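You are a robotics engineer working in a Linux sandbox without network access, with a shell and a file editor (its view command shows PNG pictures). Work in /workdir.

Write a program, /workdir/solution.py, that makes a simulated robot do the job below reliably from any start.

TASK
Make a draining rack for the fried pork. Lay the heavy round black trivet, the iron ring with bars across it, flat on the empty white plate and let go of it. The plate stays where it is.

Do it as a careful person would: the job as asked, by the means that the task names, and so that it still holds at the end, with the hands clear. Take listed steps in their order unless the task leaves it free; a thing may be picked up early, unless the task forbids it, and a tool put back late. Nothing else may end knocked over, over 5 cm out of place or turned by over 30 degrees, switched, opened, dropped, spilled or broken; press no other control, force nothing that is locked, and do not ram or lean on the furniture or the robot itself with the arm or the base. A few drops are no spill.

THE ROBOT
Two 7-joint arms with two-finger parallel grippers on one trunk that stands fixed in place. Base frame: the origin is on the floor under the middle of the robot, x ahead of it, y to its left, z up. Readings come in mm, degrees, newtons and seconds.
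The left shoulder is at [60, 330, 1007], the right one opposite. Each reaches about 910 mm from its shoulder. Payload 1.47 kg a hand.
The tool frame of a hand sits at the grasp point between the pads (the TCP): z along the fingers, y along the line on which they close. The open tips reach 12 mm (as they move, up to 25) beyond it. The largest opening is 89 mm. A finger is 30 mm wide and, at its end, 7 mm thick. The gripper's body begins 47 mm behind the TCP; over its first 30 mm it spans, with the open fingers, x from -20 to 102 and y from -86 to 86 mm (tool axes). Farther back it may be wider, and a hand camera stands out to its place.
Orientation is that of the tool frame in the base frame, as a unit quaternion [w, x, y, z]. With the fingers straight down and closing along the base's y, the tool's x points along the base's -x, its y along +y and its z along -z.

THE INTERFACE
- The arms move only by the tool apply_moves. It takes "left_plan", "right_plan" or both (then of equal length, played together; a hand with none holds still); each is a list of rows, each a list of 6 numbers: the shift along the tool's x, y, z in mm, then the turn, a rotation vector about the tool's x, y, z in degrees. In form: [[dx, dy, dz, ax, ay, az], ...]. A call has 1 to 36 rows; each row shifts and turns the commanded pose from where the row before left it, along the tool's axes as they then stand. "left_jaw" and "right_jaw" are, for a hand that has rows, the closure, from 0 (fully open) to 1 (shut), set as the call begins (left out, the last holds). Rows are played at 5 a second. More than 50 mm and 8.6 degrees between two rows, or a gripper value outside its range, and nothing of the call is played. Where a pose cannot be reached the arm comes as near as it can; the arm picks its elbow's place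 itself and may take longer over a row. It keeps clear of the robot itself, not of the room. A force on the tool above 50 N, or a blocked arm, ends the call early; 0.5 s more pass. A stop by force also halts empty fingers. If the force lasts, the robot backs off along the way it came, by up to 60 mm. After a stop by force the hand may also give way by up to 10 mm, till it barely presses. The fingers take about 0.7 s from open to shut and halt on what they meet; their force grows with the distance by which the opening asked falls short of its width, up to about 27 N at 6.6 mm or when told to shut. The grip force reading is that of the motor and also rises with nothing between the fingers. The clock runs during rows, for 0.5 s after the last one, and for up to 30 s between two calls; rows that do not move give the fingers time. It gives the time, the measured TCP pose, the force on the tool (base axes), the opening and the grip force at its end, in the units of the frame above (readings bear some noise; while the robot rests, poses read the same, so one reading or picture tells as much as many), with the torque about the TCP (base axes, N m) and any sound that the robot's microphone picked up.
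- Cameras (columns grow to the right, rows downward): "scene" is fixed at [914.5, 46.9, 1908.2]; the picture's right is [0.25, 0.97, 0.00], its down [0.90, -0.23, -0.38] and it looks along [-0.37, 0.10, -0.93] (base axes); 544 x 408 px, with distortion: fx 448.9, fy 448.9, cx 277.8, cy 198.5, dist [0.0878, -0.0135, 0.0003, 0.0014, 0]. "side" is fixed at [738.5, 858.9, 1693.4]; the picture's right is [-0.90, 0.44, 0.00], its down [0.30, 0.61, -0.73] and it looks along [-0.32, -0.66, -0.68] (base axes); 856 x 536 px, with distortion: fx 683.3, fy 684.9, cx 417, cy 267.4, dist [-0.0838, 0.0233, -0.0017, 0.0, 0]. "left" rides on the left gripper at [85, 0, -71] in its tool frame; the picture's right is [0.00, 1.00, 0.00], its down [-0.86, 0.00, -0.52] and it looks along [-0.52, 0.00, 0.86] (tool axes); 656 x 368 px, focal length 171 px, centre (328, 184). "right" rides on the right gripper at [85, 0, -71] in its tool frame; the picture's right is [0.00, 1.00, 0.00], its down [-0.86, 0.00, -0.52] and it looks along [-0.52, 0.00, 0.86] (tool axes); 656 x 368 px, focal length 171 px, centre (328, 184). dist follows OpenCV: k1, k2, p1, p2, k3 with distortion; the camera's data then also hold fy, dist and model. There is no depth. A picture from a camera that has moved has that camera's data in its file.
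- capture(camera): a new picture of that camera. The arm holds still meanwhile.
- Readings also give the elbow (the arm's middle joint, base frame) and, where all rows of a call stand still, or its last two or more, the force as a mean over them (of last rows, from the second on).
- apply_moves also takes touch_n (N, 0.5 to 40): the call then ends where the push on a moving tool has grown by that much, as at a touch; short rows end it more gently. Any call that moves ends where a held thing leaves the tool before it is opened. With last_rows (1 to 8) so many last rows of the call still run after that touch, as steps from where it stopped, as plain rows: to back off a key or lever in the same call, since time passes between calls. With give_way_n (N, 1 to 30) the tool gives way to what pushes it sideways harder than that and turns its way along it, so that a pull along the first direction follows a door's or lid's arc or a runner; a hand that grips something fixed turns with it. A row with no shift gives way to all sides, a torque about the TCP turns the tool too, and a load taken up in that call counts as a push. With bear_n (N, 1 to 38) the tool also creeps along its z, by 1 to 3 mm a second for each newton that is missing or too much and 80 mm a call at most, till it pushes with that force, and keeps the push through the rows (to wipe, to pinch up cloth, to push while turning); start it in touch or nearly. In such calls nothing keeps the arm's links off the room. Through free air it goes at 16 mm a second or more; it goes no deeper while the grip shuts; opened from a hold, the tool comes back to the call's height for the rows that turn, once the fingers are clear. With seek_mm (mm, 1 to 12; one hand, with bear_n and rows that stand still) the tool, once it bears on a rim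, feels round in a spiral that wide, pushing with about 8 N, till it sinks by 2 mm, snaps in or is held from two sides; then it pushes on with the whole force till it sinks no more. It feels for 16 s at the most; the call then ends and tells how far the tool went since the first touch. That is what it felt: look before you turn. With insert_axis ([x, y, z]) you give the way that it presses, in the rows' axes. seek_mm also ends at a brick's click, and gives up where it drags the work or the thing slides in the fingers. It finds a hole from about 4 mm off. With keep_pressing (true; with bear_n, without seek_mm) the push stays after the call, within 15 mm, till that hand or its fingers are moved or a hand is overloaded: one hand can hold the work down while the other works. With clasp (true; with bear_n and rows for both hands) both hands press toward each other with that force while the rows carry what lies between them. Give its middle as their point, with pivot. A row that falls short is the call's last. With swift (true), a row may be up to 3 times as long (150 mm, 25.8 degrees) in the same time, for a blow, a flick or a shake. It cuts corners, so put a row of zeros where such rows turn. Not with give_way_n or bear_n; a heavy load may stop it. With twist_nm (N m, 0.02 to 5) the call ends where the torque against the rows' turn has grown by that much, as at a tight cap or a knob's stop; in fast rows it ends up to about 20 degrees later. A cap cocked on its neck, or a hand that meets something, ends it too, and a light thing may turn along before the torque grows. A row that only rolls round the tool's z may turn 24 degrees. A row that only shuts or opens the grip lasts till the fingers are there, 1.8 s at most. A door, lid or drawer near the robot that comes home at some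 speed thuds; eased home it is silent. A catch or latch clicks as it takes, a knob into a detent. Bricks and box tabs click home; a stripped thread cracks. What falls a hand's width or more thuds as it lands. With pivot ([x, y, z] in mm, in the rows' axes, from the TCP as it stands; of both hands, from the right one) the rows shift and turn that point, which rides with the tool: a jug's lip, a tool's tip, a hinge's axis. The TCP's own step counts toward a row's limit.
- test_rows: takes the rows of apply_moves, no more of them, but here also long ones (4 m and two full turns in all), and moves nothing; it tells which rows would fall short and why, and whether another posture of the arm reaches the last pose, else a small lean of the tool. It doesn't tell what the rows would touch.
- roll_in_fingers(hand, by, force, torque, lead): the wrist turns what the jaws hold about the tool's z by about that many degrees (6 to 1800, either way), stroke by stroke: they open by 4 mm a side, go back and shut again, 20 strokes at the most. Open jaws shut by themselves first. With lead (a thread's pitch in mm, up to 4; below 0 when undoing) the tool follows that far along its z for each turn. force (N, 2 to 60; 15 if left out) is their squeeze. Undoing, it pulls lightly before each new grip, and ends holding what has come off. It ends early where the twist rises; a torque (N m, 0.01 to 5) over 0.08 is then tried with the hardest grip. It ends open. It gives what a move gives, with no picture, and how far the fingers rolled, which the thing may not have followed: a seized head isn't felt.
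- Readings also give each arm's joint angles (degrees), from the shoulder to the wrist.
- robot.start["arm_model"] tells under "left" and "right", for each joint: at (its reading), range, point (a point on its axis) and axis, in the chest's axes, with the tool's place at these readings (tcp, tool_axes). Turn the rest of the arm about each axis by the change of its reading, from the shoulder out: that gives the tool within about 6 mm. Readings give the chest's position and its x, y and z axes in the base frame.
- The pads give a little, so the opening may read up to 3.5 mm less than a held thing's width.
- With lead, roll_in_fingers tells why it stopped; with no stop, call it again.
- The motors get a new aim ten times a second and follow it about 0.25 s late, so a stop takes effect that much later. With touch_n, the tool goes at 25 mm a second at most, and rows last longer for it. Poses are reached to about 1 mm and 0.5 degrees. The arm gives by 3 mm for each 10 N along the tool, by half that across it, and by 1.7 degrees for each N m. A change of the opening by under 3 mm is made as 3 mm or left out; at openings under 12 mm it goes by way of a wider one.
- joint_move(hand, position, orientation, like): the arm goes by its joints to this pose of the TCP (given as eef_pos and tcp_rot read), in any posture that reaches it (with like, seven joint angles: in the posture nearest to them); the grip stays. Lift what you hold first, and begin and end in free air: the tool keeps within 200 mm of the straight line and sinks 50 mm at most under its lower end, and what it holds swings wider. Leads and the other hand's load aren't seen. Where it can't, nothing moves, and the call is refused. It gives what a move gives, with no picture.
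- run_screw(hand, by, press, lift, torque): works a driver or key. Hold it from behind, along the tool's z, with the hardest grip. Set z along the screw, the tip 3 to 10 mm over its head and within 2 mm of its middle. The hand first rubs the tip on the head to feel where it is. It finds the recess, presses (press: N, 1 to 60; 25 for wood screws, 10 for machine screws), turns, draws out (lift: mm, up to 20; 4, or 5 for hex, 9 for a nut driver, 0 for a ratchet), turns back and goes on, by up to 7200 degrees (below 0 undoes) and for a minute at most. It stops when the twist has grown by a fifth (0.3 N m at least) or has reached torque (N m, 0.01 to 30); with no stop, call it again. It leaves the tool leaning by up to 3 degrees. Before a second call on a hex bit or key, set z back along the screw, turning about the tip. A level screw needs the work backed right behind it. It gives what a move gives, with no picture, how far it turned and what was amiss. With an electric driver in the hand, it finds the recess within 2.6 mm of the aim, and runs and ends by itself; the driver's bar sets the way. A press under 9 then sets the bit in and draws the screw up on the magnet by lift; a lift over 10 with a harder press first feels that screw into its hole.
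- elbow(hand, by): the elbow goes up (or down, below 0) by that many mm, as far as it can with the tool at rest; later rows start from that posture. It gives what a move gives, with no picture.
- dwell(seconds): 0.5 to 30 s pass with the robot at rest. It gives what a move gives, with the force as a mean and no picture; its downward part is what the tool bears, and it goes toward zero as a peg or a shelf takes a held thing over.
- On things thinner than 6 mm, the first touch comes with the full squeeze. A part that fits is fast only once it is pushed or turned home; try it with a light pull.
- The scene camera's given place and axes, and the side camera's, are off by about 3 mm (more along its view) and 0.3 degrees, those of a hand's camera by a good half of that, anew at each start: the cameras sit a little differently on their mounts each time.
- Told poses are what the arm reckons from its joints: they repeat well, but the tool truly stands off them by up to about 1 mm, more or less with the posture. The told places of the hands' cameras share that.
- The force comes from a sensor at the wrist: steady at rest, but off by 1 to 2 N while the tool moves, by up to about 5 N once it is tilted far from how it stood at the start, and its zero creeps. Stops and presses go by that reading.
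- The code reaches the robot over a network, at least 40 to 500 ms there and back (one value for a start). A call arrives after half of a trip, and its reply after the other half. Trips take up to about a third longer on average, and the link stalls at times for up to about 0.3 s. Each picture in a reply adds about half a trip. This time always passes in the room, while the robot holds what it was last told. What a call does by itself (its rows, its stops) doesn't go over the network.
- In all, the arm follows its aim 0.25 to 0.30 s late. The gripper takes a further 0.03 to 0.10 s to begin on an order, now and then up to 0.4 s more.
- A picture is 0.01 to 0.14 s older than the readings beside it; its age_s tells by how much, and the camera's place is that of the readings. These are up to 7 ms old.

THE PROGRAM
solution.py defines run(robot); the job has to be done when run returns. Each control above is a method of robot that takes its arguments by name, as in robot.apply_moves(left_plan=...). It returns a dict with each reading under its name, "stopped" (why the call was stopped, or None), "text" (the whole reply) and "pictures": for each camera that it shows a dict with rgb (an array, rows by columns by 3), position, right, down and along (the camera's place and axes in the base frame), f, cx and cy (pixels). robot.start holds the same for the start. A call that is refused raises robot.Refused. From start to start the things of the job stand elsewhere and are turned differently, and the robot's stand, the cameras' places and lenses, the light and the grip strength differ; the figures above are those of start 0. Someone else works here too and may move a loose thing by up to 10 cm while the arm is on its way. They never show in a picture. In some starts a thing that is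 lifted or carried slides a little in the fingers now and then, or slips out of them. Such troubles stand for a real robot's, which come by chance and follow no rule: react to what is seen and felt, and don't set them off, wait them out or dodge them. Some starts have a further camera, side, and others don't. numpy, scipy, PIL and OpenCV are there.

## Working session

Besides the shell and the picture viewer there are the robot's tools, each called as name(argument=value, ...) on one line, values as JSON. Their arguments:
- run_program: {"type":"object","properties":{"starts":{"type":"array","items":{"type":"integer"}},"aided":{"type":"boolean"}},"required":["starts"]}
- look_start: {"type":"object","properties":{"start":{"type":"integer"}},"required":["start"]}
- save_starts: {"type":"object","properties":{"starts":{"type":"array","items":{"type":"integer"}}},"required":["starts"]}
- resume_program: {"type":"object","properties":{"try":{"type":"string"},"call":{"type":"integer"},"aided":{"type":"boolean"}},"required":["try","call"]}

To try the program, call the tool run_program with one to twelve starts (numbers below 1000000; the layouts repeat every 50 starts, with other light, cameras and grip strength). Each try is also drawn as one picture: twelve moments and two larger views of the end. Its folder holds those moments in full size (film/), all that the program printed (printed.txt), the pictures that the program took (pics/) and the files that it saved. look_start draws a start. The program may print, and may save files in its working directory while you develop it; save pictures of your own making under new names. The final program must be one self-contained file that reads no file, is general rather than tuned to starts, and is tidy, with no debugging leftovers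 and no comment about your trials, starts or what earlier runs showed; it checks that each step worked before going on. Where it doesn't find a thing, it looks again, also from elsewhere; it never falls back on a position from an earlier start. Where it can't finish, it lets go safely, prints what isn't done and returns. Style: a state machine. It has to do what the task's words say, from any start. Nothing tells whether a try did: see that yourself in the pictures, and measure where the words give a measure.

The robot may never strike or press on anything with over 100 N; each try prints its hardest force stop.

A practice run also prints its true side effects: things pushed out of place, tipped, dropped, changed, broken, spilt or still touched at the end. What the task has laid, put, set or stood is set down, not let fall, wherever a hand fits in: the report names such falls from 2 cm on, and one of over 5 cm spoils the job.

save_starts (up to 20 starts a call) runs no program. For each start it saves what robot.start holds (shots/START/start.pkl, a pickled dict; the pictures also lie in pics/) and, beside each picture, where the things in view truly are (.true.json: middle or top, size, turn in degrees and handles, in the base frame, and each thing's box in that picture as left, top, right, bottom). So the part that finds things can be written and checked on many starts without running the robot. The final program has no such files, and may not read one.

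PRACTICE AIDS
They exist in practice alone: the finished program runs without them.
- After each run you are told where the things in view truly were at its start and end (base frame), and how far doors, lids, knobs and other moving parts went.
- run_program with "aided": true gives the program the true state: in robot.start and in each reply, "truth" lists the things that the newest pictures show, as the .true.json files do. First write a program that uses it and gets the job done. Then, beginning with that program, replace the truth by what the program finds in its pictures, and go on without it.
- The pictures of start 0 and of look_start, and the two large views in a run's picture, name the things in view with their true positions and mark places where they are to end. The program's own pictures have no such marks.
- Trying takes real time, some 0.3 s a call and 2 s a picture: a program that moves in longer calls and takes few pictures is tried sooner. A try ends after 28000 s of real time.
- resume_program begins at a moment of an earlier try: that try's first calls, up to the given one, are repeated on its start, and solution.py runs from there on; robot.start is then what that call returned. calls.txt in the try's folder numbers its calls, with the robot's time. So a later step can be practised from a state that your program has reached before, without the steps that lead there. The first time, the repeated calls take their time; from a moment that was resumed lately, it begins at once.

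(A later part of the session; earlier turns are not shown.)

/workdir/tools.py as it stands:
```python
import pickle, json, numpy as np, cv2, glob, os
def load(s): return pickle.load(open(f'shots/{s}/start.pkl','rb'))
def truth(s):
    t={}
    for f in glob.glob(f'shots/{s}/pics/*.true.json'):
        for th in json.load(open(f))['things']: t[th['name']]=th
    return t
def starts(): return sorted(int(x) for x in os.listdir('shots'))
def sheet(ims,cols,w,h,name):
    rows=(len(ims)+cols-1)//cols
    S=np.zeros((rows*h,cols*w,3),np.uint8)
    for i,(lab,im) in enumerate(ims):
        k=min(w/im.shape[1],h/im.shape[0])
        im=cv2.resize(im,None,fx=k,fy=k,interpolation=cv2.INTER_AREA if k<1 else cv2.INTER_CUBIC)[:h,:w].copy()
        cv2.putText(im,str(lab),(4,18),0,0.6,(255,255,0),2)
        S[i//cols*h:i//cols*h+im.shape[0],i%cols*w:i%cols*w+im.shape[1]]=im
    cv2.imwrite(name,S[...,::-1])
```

View /workdir/sheet1.png

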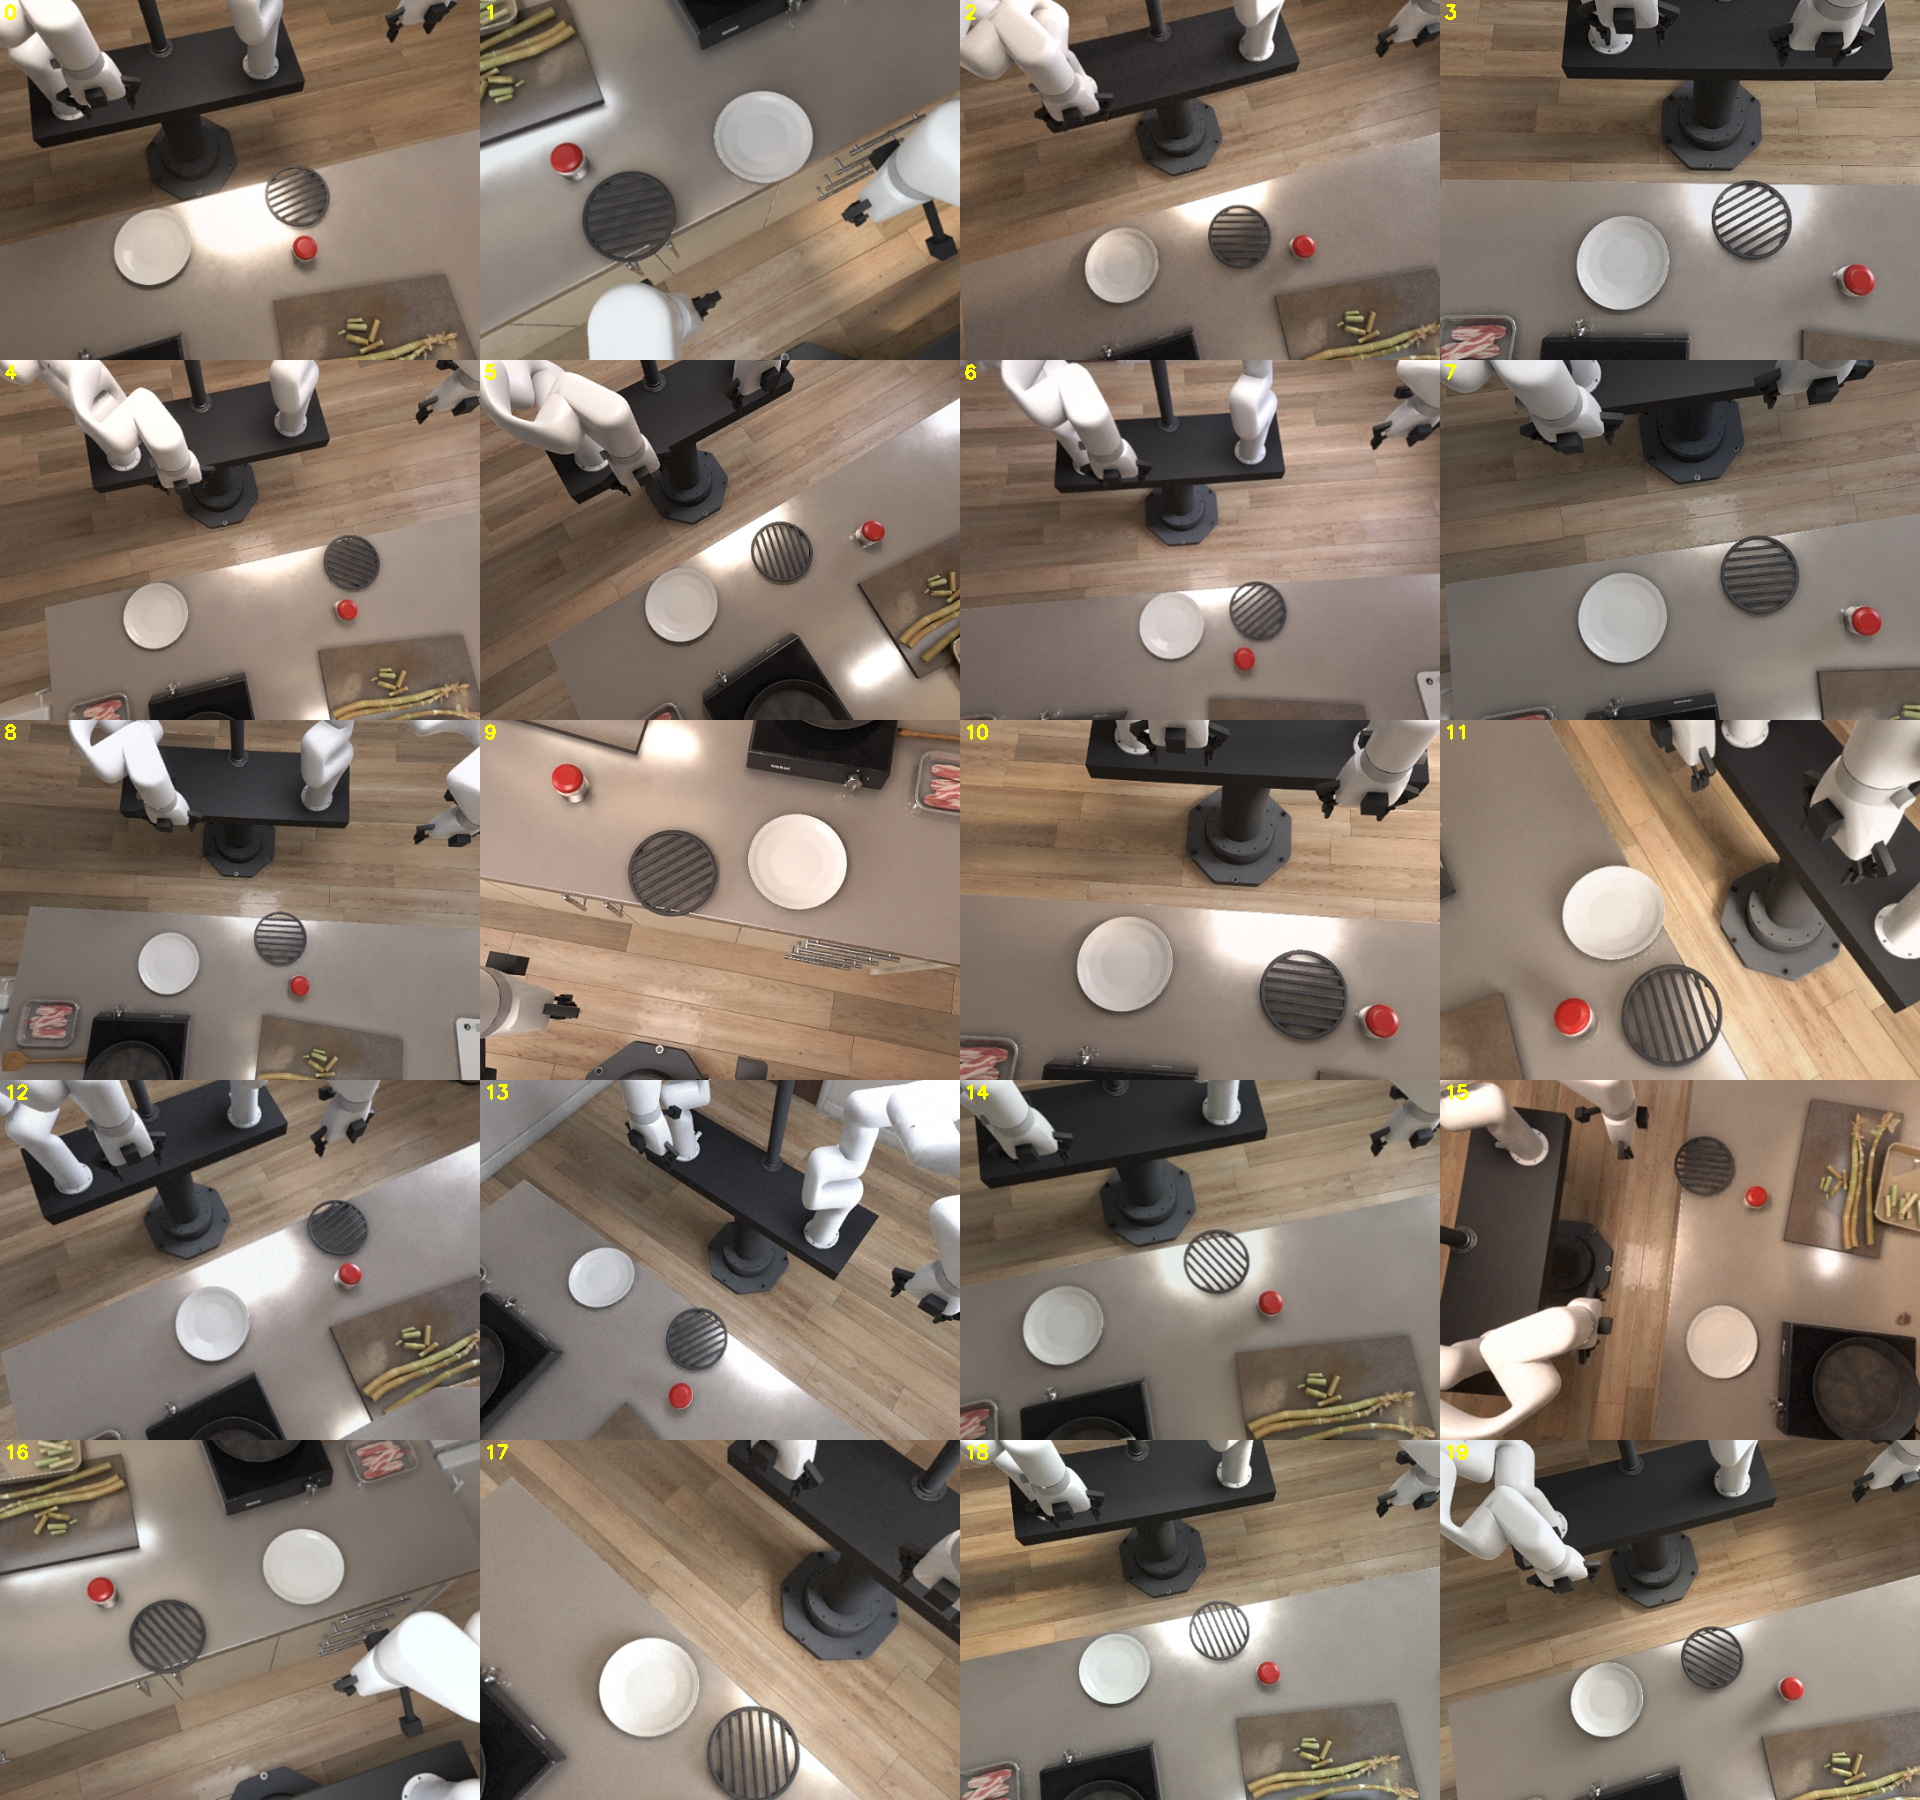

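View /workdir/sheet2.png

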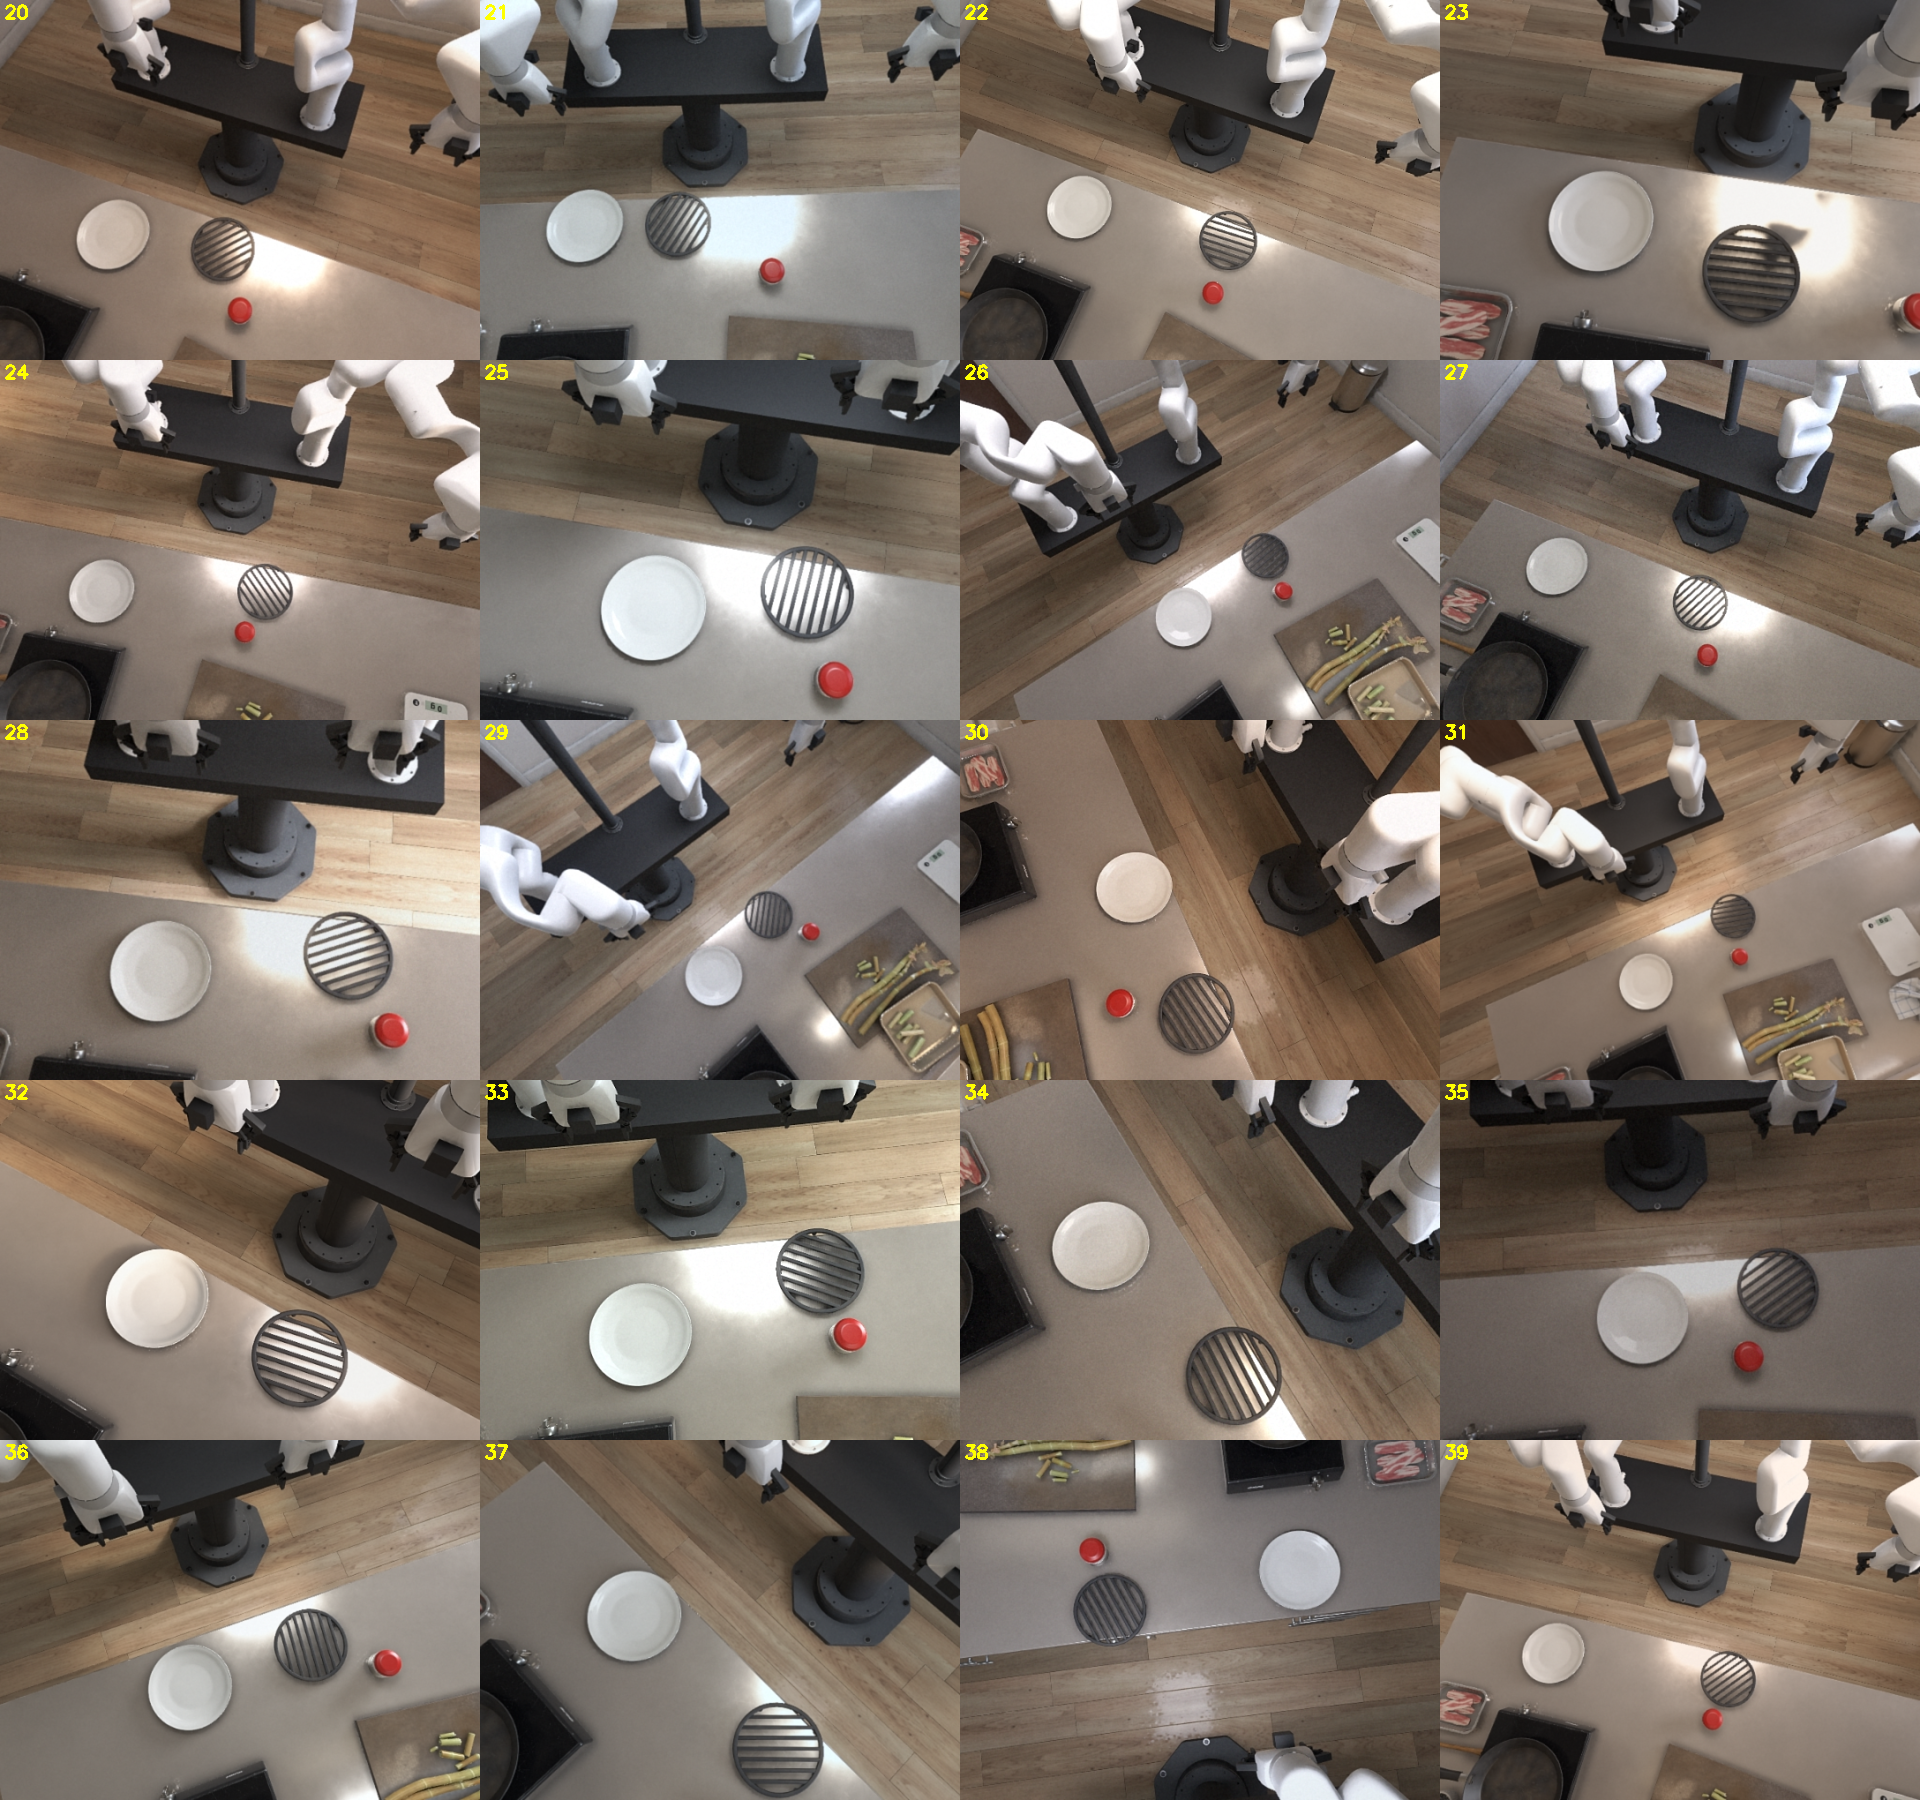

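```bash
cd /workdir; cat >> tools.py <<'E'
def project(cam,P):
    P=np.asarray(P,float)-np.asarray(cam['position'],float)
    z=P@np.asarray(cam['along']); x=P@np.asarray(cam['right'])/z; y=P@np.asarray(cam['down'])/z
    if cam.get('dist') is not None:
        k1,k2,p1,p2,k3=cam['dist']; r2=x*x+y*y; g=1+r2*(k1+r2*(k2+r2*k3))
        x,y=x*g+2*p1*x*y+p2*(r2+2*x*x), y*g+p1*(r2+2*y*y)+2*p2*x*y
    return cam['cx']+cam['f']*x, cam['cy']+cam.get('fy',cam['f'])*y
def rect(cam,c,z,half,res,yaw=0):
    a=np.arange(-half,half,res); U,V=np.meshgrid(a,-a)
    cs,sn=np.cos(np.radians(yaw)),np.sin(np.radians(yaw))
    P=np.stack([c[0]+cs*U-sn*V,c[1]+sn*U+cs*V,np.full(U.shape,z)],-1)
    u,v=project(cam,P)
    return cv2.remap(cam['rgb'],u.astype('f4'),v.astype('f4'),cv2.INTER_CUBIC)
E
python3 -c "
from tools import *
ims=[]
for s in [3,25,28,32,11,23]:
    d=load(s);t=truth(s)['trivet']
    for c in ['scene','side']:
        ims.append((f'{s}{c}',rect(d['pictures'][c],t['centre'],868,120,0.5,t['yaw'])))
sheet(ims,4,480,480,'tr.png')
for s in starts(): print(s, list(load(s)['pictures']), end='; ')
"
```

```text
0 ['scene', 'right', 'left', 'side']; 1 ['scene', 'right', 'left', 'side']; 2 ['scene', 'right', 'left', 'side']; 3 ['scene', 'right', 'left', 'side']; 4 ['scene', 'right', 'left', 'side']; 5 ['scene', 'right', 'left', 'side']; 6 ['scene', 'right', 'left', 'side']; 7 ['scene', 'right', 'left', 'side']; 8 ['scene', 'right', 'left', 'side']; 9 ['scene', 'right', 'left', 'side']; 10 ['scene', 'right', 'left', 'side']; 11 ['scene', 'right', 'left', 'side']; 12 ['scene', 'right', 'left', 'side']; 13 ['scene', 'right', 'left', 'side']; 14 ['scene', 'right', 'left', 'side']; 15 ['scene', 'right', 'left', 'side']; 16 ['scene', 'right', 'left', 'side']; 17 ['scene', 'right', 'left',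 'side']; 18 ['scene', 'right', 'left', 'side']; 19 ['scene', 'right', 'left', 'side']; 20 ['scene', 'right', 'left', 'side']; 21 ['scene', 'right', 'left', 'side']; 22 ['scene', 'right', 'left', 'side']; 23 ['scene', 'right', 'left', 'side']; 24 ['scene', 'right', 'left', 'side']; 25 ['scene', 'right', 'left', 'side']; 26 ['scene', 'right', 'left', 'side']; 27 ['scene', 'right', 'left', 'side']; 28 ['scene', 'right', 'left', 'side']; 29 ['scene', 'right', 'left', 'side']; 30 ['scene', 'right', 'left', 'side']; 31 ['scene', 'right', 'left', 'side']; 32 ['scene', 'right', 'left', 'side']; 33 ['scene', 'right', 'left', 'side']; 34 ['scene', 'right', 'left', 'side']; 35 ['scene', 'right', 'left', 'side']; 36 ['scene', 'right', 'left', 'side']; 37 ['scene', 'right', 'left', 'side']; 38 ['scene', 'right', 'left', 'side']; 39 ['scene', 'right', 'left', 'side']; 
```

View /workdir/tr.png

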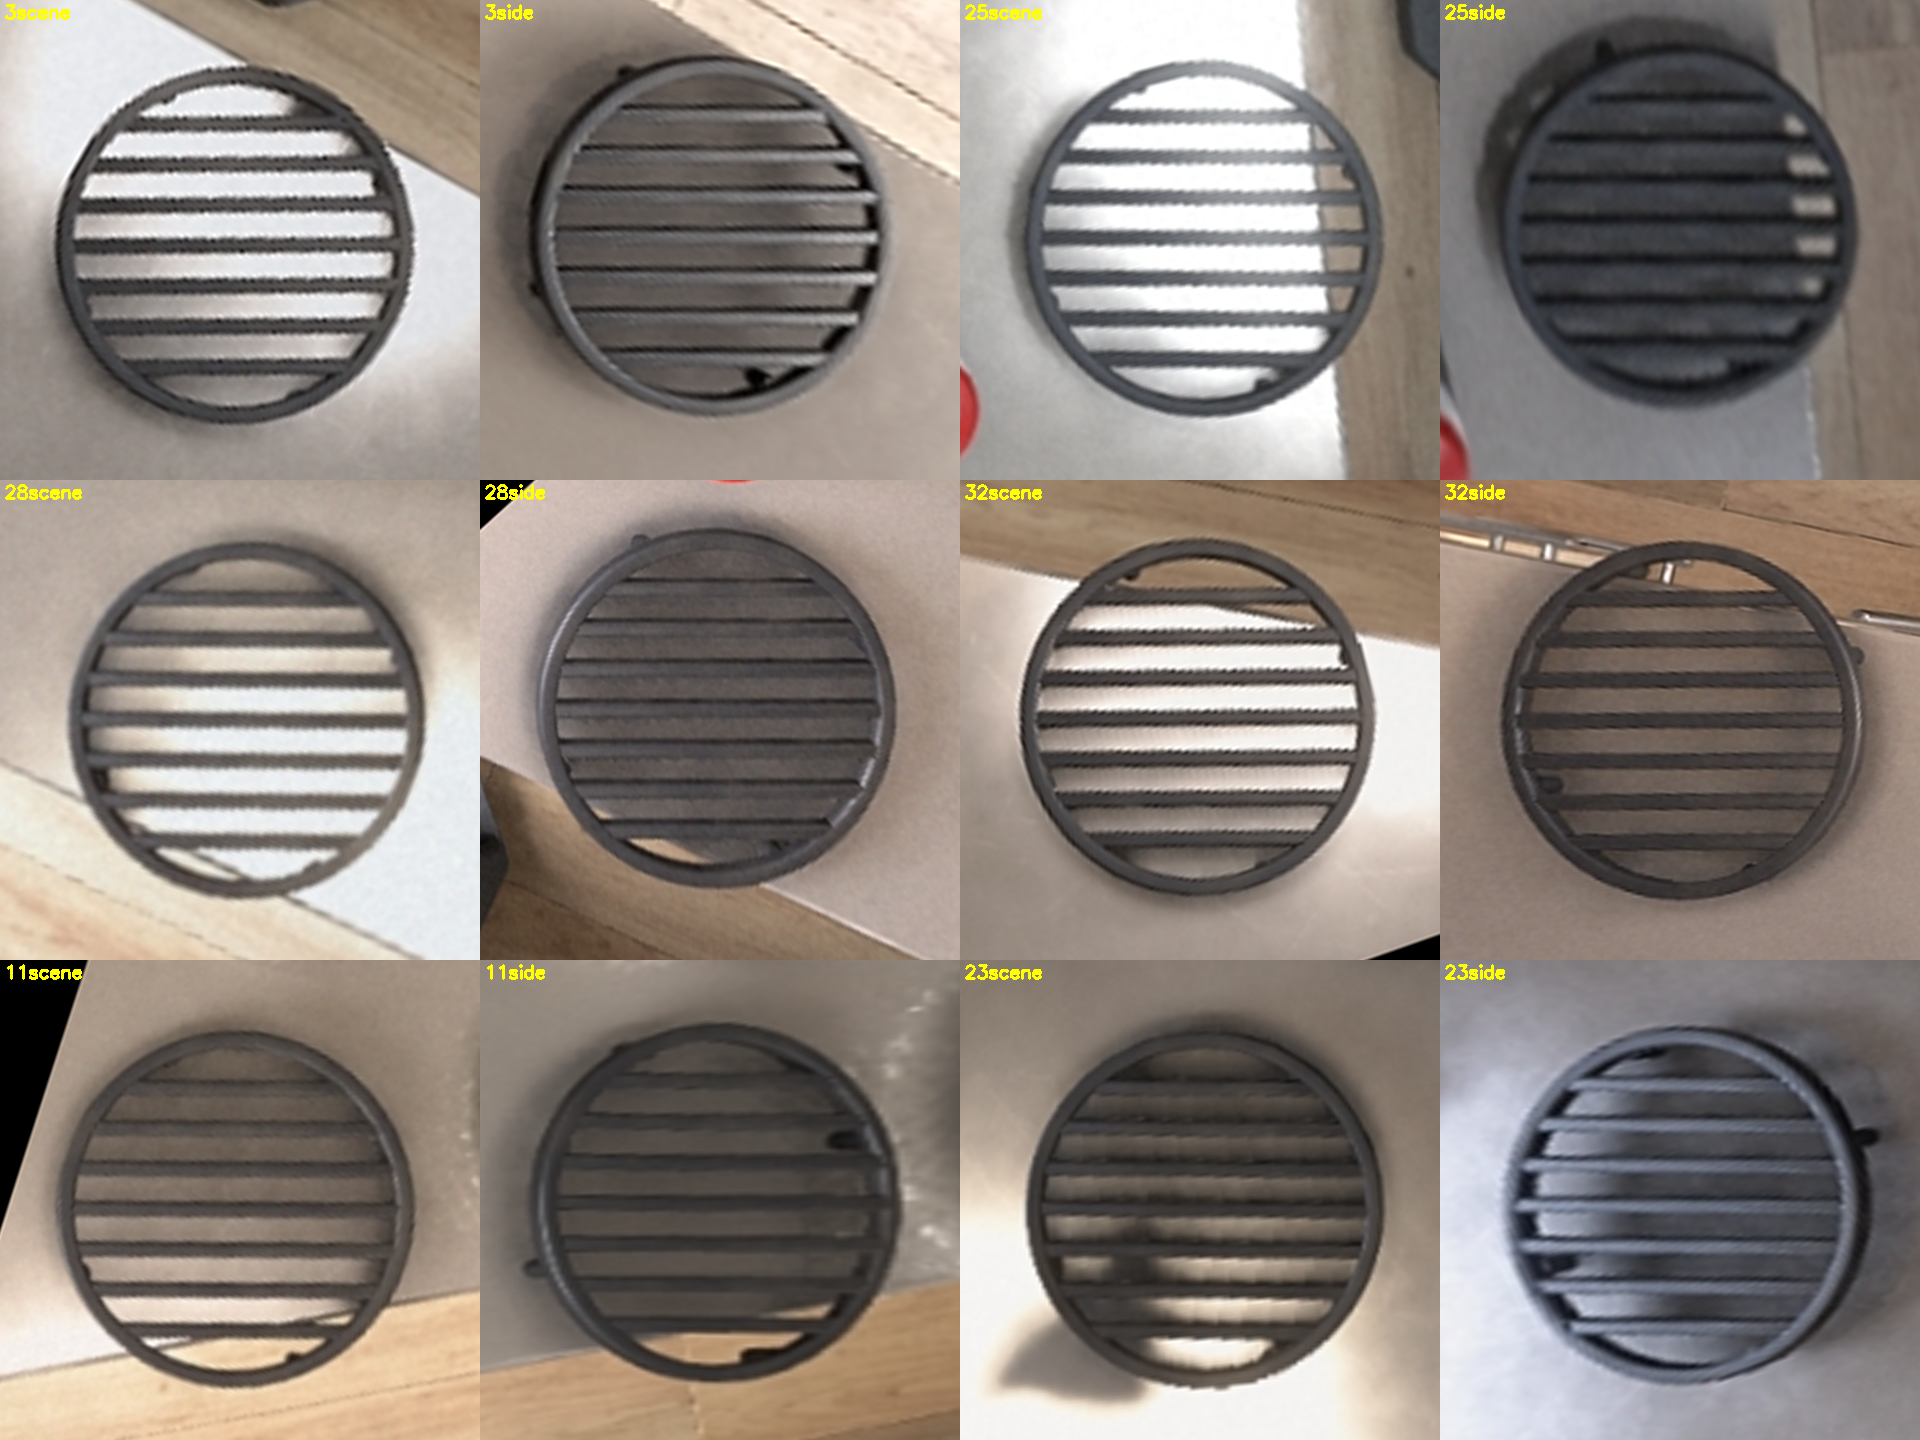

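```bash
cd /workdir; python3 -c "
from tools import *
for s in starts():
    d=load(s);t=truth(s)
    T=np.array(t['trivet']['centre'][:2]);P=np.array(t['side plate']['centre'][:2])
    L=np.array([60,330]);R=np.array([60,-330])
    n=np.linalg.norm
    dl=lambda S:((t['trivet']['yaw']-np.degrees(np.arctan2(*(T-S)[::-1]))+90)%180-90)
    print(s,'L: T %4d d%4d P %4d | R: T %4d d%4d P %4d | TP %d'%(n(T-L),dl(L),n(P-L),n(T-R),dl(R),n(P-R),n(T-P)),np.round(d['left_joint angles']).astype(int),np.round(d['right_joint angles']).astype(int),d['left_tcp_rot'],d['pictures']['left']['f'])
"
python3 -c "
from tools import *
d=load(3)
im=d['pictures']['left']['rgb']
cv2.imwrite('a.png',cv2.resize(im,None,fx=2.5,fy=2.5,interpolation=cv2.INTER_CUBIC)[...,::-1])"
```

```text
0 L: T  540 d -73 P  738 | R: T  814 d  52 P  611 | TP 411 [-49 -15  -1 112   0  83 130] [  56  -20  -18  109   -6   90 -141] [0.0, 0.0, 1.0, 0.0] 170.8
1 L: T  605 d  87 P  758 | R: T  789 d  33 P  649 | TP 310 [  71  -26  -40  119  -17   82 -144] [  73  -21  -42  116  -14   80 -144] [0.0, 0.0, 1.0, 0.0] 170.8
2 L: T  719 d -81 P  896 | R: T  760 d  45 P  646 | TP 338 [-31 -15  -2 110   0  85 147] [  76  -41  -40  116  -25   98 -140] [0.0, 0.0, 1.0, 0.0] 170.8
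3 L: T  629 d -32 P  871 | R: T  672 d  86 P  663 | TP 299 [  40  -18   -5  108   -2   90 -144] [  64  -38  -25  119  -15   96 -138] [0.0, 0.002, 1.0, 0.001] 170.8
4 L: T  598 d  52 P  874 | R: T  917 d   6 P  625 | TP 650 [-48 -14   1 105   0  89 133] [  40  -15   -3  107   -1   88 -143] [0.0, 0.0, 1.0, 0.0] 170.8
5 L: T  724 d  10 P  900 | R: T  731 d -43 P  628 | TP 324 [  41  -16   -4  109   -1   87 -143] [  76  -39  -44  126  -26   85 -139] [0.0, 0.0, 1.0, 0.0] 170.8
6 L: T  655 d -50 P  757 | R: T  881 d  81 P  747 | TP 275 [-54 -14   1 106   0  88 127] [  45  -13   -7  100   -2   94 -142] [0.0, 0.002, 1.0, 0.001] 170.8
7 L: T  670 d -68 P  894 | R: T  715 d  55 P  659 | TP 328 [  51  -17  -13  103   -4   93 -142] [  73  -46  -40  123  -27   95 -139] [0.0, 0.0, 1.0, 0.0] 170.8
8 L: T  605 d -76 P  858 | R: T  784 d  48 P  705 | TP 382 [-43 -15   0 117   0  78 137] [  58  -26  -20  117   -9   88 -140] [0.0, 0.0, 1.0, 0.0] 170.8
9 L: T  702 d -18 P  906 | R: T  663 d -75 P  667 | TP 254 [  35  -11    3  100    0   90 -142] [  64  -41  -24  117  -16  101 -138] [0.0, 0.001, 1.0, 0.0] 170.8
10 L: T  729 d -75 P  887 | R: T  822 d  54 P  660 | TP 376 [  82  -23  -48  116  -17   80 -141] [  63  -30  -25  122  -12   86 -138] [0.0, 0.0, 1.0, 0.0] 170.8
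11 L: T  539 d  85 P  615 | R: T  806 d  30 P  659 | TP 230 [  63  -41  -24  116  -16  102 -138] [  36  -10    3  110    1   80 -141] [0.001, 0.0, 1.0, 0.0] 170.8
12 L: T  592 d -76 P  812 | R: T  908 d  56 P  732 | TP 464 [-87 -24  67 109  22  82 154] [  53  -17  -14  111   -4   85 -140] [0.0, 0.0, 1.0, -0.001] 170.8
13 L: T  600 d -15 P  772 | R: T  817 d -68 P  656 | TP 359 [-44 -13  -3 102  -1  91 133] [  52  -16  -13  102   -4   93 -141] [0.0, 0.0, 1.0, 0.0] 170.8
14 L: T  561 d  45 P  841 | R: T  753 d -12 P  638 | TP 428 [-23   8 -19  98   3  74 137] [  64  -30  -25  119  -12   88 -138] [0.0, 0.0, 1.0, 0.0] 170.8
15 L: T  582 d   4 P  877 | R: T  848 d -46 P  691 | TP 520 [  68  -27  -47  118  -20   82 -153] [  83  -28  -48  117  -20   83 -139] [0.001, 0.0, 1.0, 0.0] 170.8
16 L: T  576 d  44 P  827 | R: T  714 d -15 P  614 | TP 372 [-24   9 -16  82   3  89 140] [  64  -37  -25  119  -15   96 -138] [0.001, 0.001, 1.0, 0.0] 170.8
17 L: T  686 d  65 P  835 | R: T  787 d  12 P  726 | TP 246 [  61  -26  -22  115  -10   90 -139] [  63  -33  -24  122  -13   89 -138] [0.0, 0.0, 1.0, 0.0] 170.8
18 L: T  614 d  28 P  809 | R: T  754 d -28 P  654 | TP 320 [-30   8 -13  98   2  74 137] [  56  -26  -19  114   -8   91 -141] [0.0, 0.0, 1.0, 0.0] 170.8
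19 L: T  650 d  70 P  852 | R: T  719 d  13 P  634 | TP 317 [-39 -15   3 114   1  82 144] [  77  -38  -45  125  -26   84 -139] [0.0, 0.0, 1.0, 0.0] 170.8
20 L: T  614 d -29 P  796 | R: T  799 d -83 P  699 | TP 313 [-43 -14  -3 106  -1  88 134] [  58  -22  -20  110   -7   91 -140] [-0.001, 0.001, 1.0, 0.0] 170.8
21 L: T  705 d  -1 P  860 | R: T  665 d -58 P  597 | TP 249 [-47 -13  15  99   3  94 148] [-57 -35  39 126  21  83 154] [0.0, 0.0, 1.0, 0.0] 170.8
22 L: T  580 d -83 P  824 | R: T  849 d  45 P  661 | TP 480 [-29 -15 -16 109  -4  86 136] [  58  -22  -20  119   -7   82 -140] [-0.001, -0.001, 1.0, 0.0] 170.8
23 L: T  757 d -57 P  898 | R: T  723 d  69 P  607 | TP 300 [   9   13   25   75   -5   93 -147] [  72  -48  -40  127  -28   93 -139] [0.0, 0.0, 1.0, 0.0] 170.8
24 L: T  607 d  53 P  921 | R: T  828 d   1 P  700 | TP 520 [-32   7 -10  98   1  74 137] [  65  -28  -25  113  -12   93 -138] [0.001, 0.001, 1.0, 0.001] 170.8
25 L: T  570 d  13 P  780 | R: T  710 d -47 P  641 | TP 296 [  65  -29  -25  111  -12   95 -138] [  79  -34  -44  116  -23   90 -140] [0.001, -0.001, 1.0, 0.001] 170.8
26 L: T  645 d -79 P  790 | R: T  893 d  53 P  707 | TP 383 [-48 -14  -3 106  -1  88 130] [  48  -15  -10  104   -3   92 -142] [0.0, 0.0, 1.0, 0.0] 170.8
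27 L: T  663 d -12 P  963 | R: T  816 d -63 P  711 | TP 496 [-36 -15  -1 116   0  79 143] [  74  -41  -42  124  -26   89 -139] [0.0, 0.0, 1.0, 0.0] 170.8
28 L: T  560 d -53 P  787 | R: T  779 d  69 P  651 | TP 377 [  64  -34  -24  116  -13   95 -138] [  58  -25  -20  116   -8   88 -140] [0.0, 0.0, 1.0, 0.0] 170.8
29 L: T  604 d -40 P  744 | R: T  822 d  87 P  690 | TP 297 [-32 -16 -16 114  -4  81 134] [  61  -12  -31  112   -6   78 -148] [0.0, 0.0, 1.0, -0.001] 170.8
30 L: T  638 d -83 P  724 | R: T  959 d  53 P  751 | TP 358 [  56  -44  -31  126  -21   94 -149] [  37  -11    1  105    0   86 -142] [0.0, 0.0, 1.0, 0.001] 170.8
31 L: T  591 d  84 P  836 | R: T  826 d  32 P  701 | TP 421 [-48 -13   1 100   0  93 133] [  54  -18  -15  117   -5   80 -140] [-0.001, 0.004, 1.0, 0.002] 170.8
32 L: T  632 d -56 P  820 | R: T  717 d  65 P  629 | TP 296 [  40  -18   -5  104   -2   94 -145] [  79  -34  -45  120  -23   86 -139] [0.0, -0.001, 1.0, -0.001] 170.8
33 L: T  553 d  70 P  771 | R: T  816 d  17 P  681 | TP 382 [  82  -48  -44  123  -31   95 -134] [  54  -21  -17  119   -6   81 -140] [0.001, 0.0, 1.0, 0.0] 170.8
34 L: T  603 d -77 P  866 | R: T  758 d  45 P  693 | TP 378 [  52  -18  -14  104   -4   94 -142] [  79  -33  -45  118  -23   87 -139] [-0.002, 0.0, 1.0, 0.001] 170.8
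35 L: T  647 d -55 P  771 | R: T  891 d  77 P  756 | TP 306 [  66  -37  -46  125  -26   84 -151] [  54  -19  -15  116   -5   82 -140] [-0.001, 0.0, 1.0, -0.001] 170.8
36 L: T  694 d  18 P  863 | R: T  745 d -36 P  640 | TP 310 [  54  -22  -17  121   -6   81 -141] [  76  -41  -40  117  -25   95 -140] [0.0, 0.001, 1.0, 0.0] 170.8
37 L: T  669 d -30 P  876 | R: T  822 d -81 P  678 | TP 405 [  52  -28  -17  118   -8   89 -142] [  78  -36  -46  124  -25   83 -138] [-0.001, -0.001, 1.0, 0.0] 170.8
38 L: T  660 d  35 P  932 | R: T  820 d -16 P  685 | TP 482 [-27  10 -13  79   2  92 140] [  64  -29  -25  119  -12   88 -138] [0.001, 0.001, 1.0, 0.0] 170.8
39 L: T  656 d -37 P  948 | R: T  890 d -84 P  706 | TP 581 [-52 -15   8 110   2  84 136] [  78  -36  -43  116  -24   92 -139] [0.0, 0.0, 1.0, 0.0] 170.8
```

View /workdir/a.png

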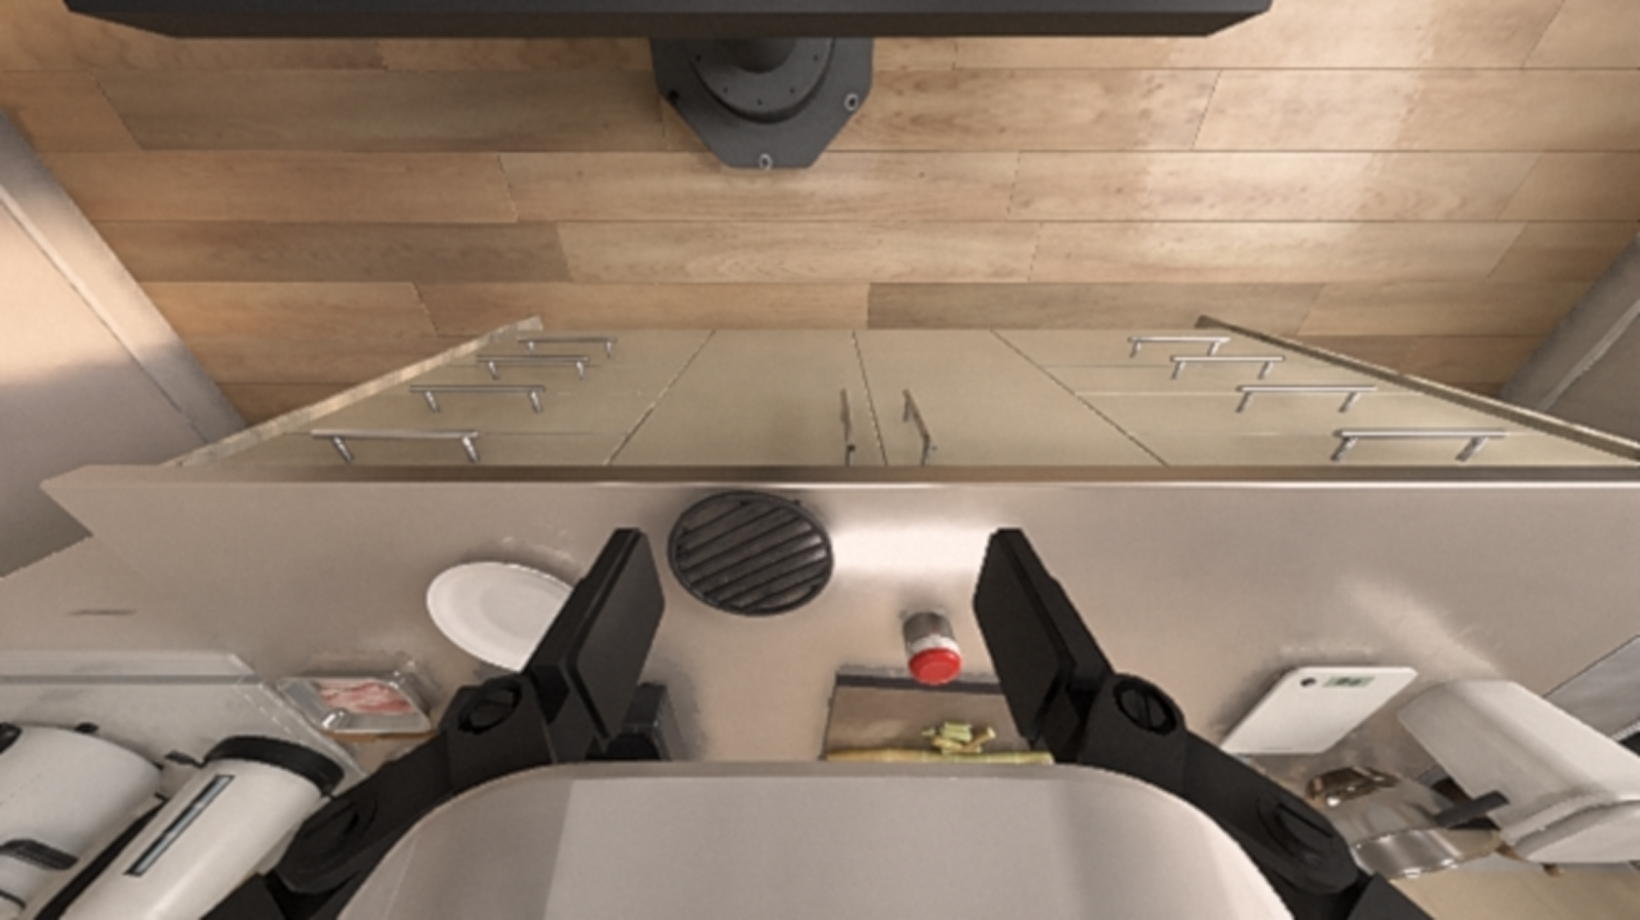

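```bash
cd /workdir; cat > lib0.py <<'E'
import numpy as np, pickle, time
from scipy.spatial.transform import Rotation as Rot
def pose(r,h):
    w,x,y,z=r[h+'_tcp_rot']
    return np.array(r[h+'_eef_pos'],float),Rot.from_quat([x,y,z,w]).as_matrix()
def quat(R):
    x,y,z,w=Rot.from_matrix(R).as_quat(); return [float(w),float(x),float(y),float(z)]
def toolR(yaw,tilt):
    a,t=np.radians(yaw),np.radians(tilt)
    d=np.array([np.cos(a),np.sin(a),0]);up=np.array([0,0,1.])
    x=d*np.cos(t)+up*np.sin(t); z=d*np.sin(t)-up*np.cos(t)
    return np.stack([x,np.cross(z,x),z],1)
def rows(p,R,p1,R1,step=40,turn=7,nmin=1):
    rv=Rot.from_matrix(R.T@R1).as_rotvec()
    n=int(max(nmin,np.ceil(np.linalg.norm(p1-p)/step),np.ceil(np.degrees(np.linalg.norm(rv))/turn)))
    out=[];d=Rot.from_rotvec(rv/n).as_matrix()
    for i in range(n):
        out.append([float(v) for v in np.r_[R.T@(p1-p)/n,np.degrees(rv/n)]]);R=R@d
    return out
class Bot:
    def __init__(s,robot): s.r=robot; s.last=robot.start; s.log=[]
    def note(s,r,tag=''):
        s.last=r; s.log.append((tag,r)); 
        return r
    def go(s,h,p1,R1=None,jaw=None,step=40,pad=0,**k):
        p,R=pose(s.last,h)
        if R1 is None:R1=R
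        rw=rows(p,R,np.array(p1,float),R1,step)+[[0]*6]*pad
        k[h+'_plan']=rw
        if jaw is not None:k[h+'_jaw']=jaw
        r=s.note(s.r.apply_moves(**k))
        s.show(h,'go',p1)
        return r
    def show(s,h,tag,aim=None):
        r=s.last
        print(tag,aim,'t',r['time'],r[h+'_eef_pos'],'F',r[h+'_wrist_force'],'M',r[h+'_moment'],'gap',r[h+'_finger_gap'],r[h+'_gripper_force'],r['stopped'],list(r.get('pictures',{})))
    def jm(s,h,p,R,like=None):
        k={} if like is None else {'like':like}
        s.note(s.r.joint_move(hand=h,position=[float(v) for v in p],orientation=quat(R),**k)); s.show(h,'jm',p); print(s.last[h+'_joint angles'])
    def cap(s,c,tag):
        r=s.r.capture(camera=c); s.log.append((tag,r)); return r
E
cat lib0.py > solution.py; cat >> solution.py <<'E'
def run(robot):
    b=Bot(robot); h='left'
    print(robot.start['truth'])
    T=[t for t in robot.start['truth'] if t['name']=='trivet'][0] if isinstance(robot.start['truth'],list) else None
    c=np.array(T['centre']); yaw=(T['yaw']+90)%180-90
    R=toolR(yaw,0)
    b.jm(h,[c[0],c[1],1020],R,like=[0,10,0,80,0,70,0])
    print(b.last['text'])
    r=b.cap(h,'high'); print(r['text'], list(r))
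    t=robot.test_rows(left_plan=rows(*pose(b.last,h),np.array([800,-100,900.]),R,step=200))
    print(t)
    t=robot.test_rows(left_plan=rows(*pose(b.last,h),np.array([600,100,900.]),R,step=200))
    print(t)
    b.go(h,[c[0],c[1],940],R); print(b.last['text'])
    b.cap(h,'mid')
    b.go(h,[c[0],c[1],905],R,jaw=0.4,pad=4)
    b.cap(h,'low')
    b.go(h,[c[0],c[1],905],R,jaw=0.85,pad=4)
    b.cap(h,'low2')
    # fingertip length against the counter
    q=[c[0]+10,c[1]-200]
    b.go(h,[q[0],q[1],905],R)
    for j in (1.0,0.85,0.6,0.4,0.0):
        b.go(h,[q[0],q[1],885],R,jaw=j,pad=4)
        b.go(h,[q[0],q[1],850],R,step=2,touch_n=3)
        print(b.last['text'])
        b.cap(h,'touch%s'%j)
        b.go(h,[q[0],q[1],885],R)
    b.go(h,[q[0],q[1],930],R)
    pickle.dump(b.log,open('log.pkl','wb'))
E
```

```text
(no output)
```

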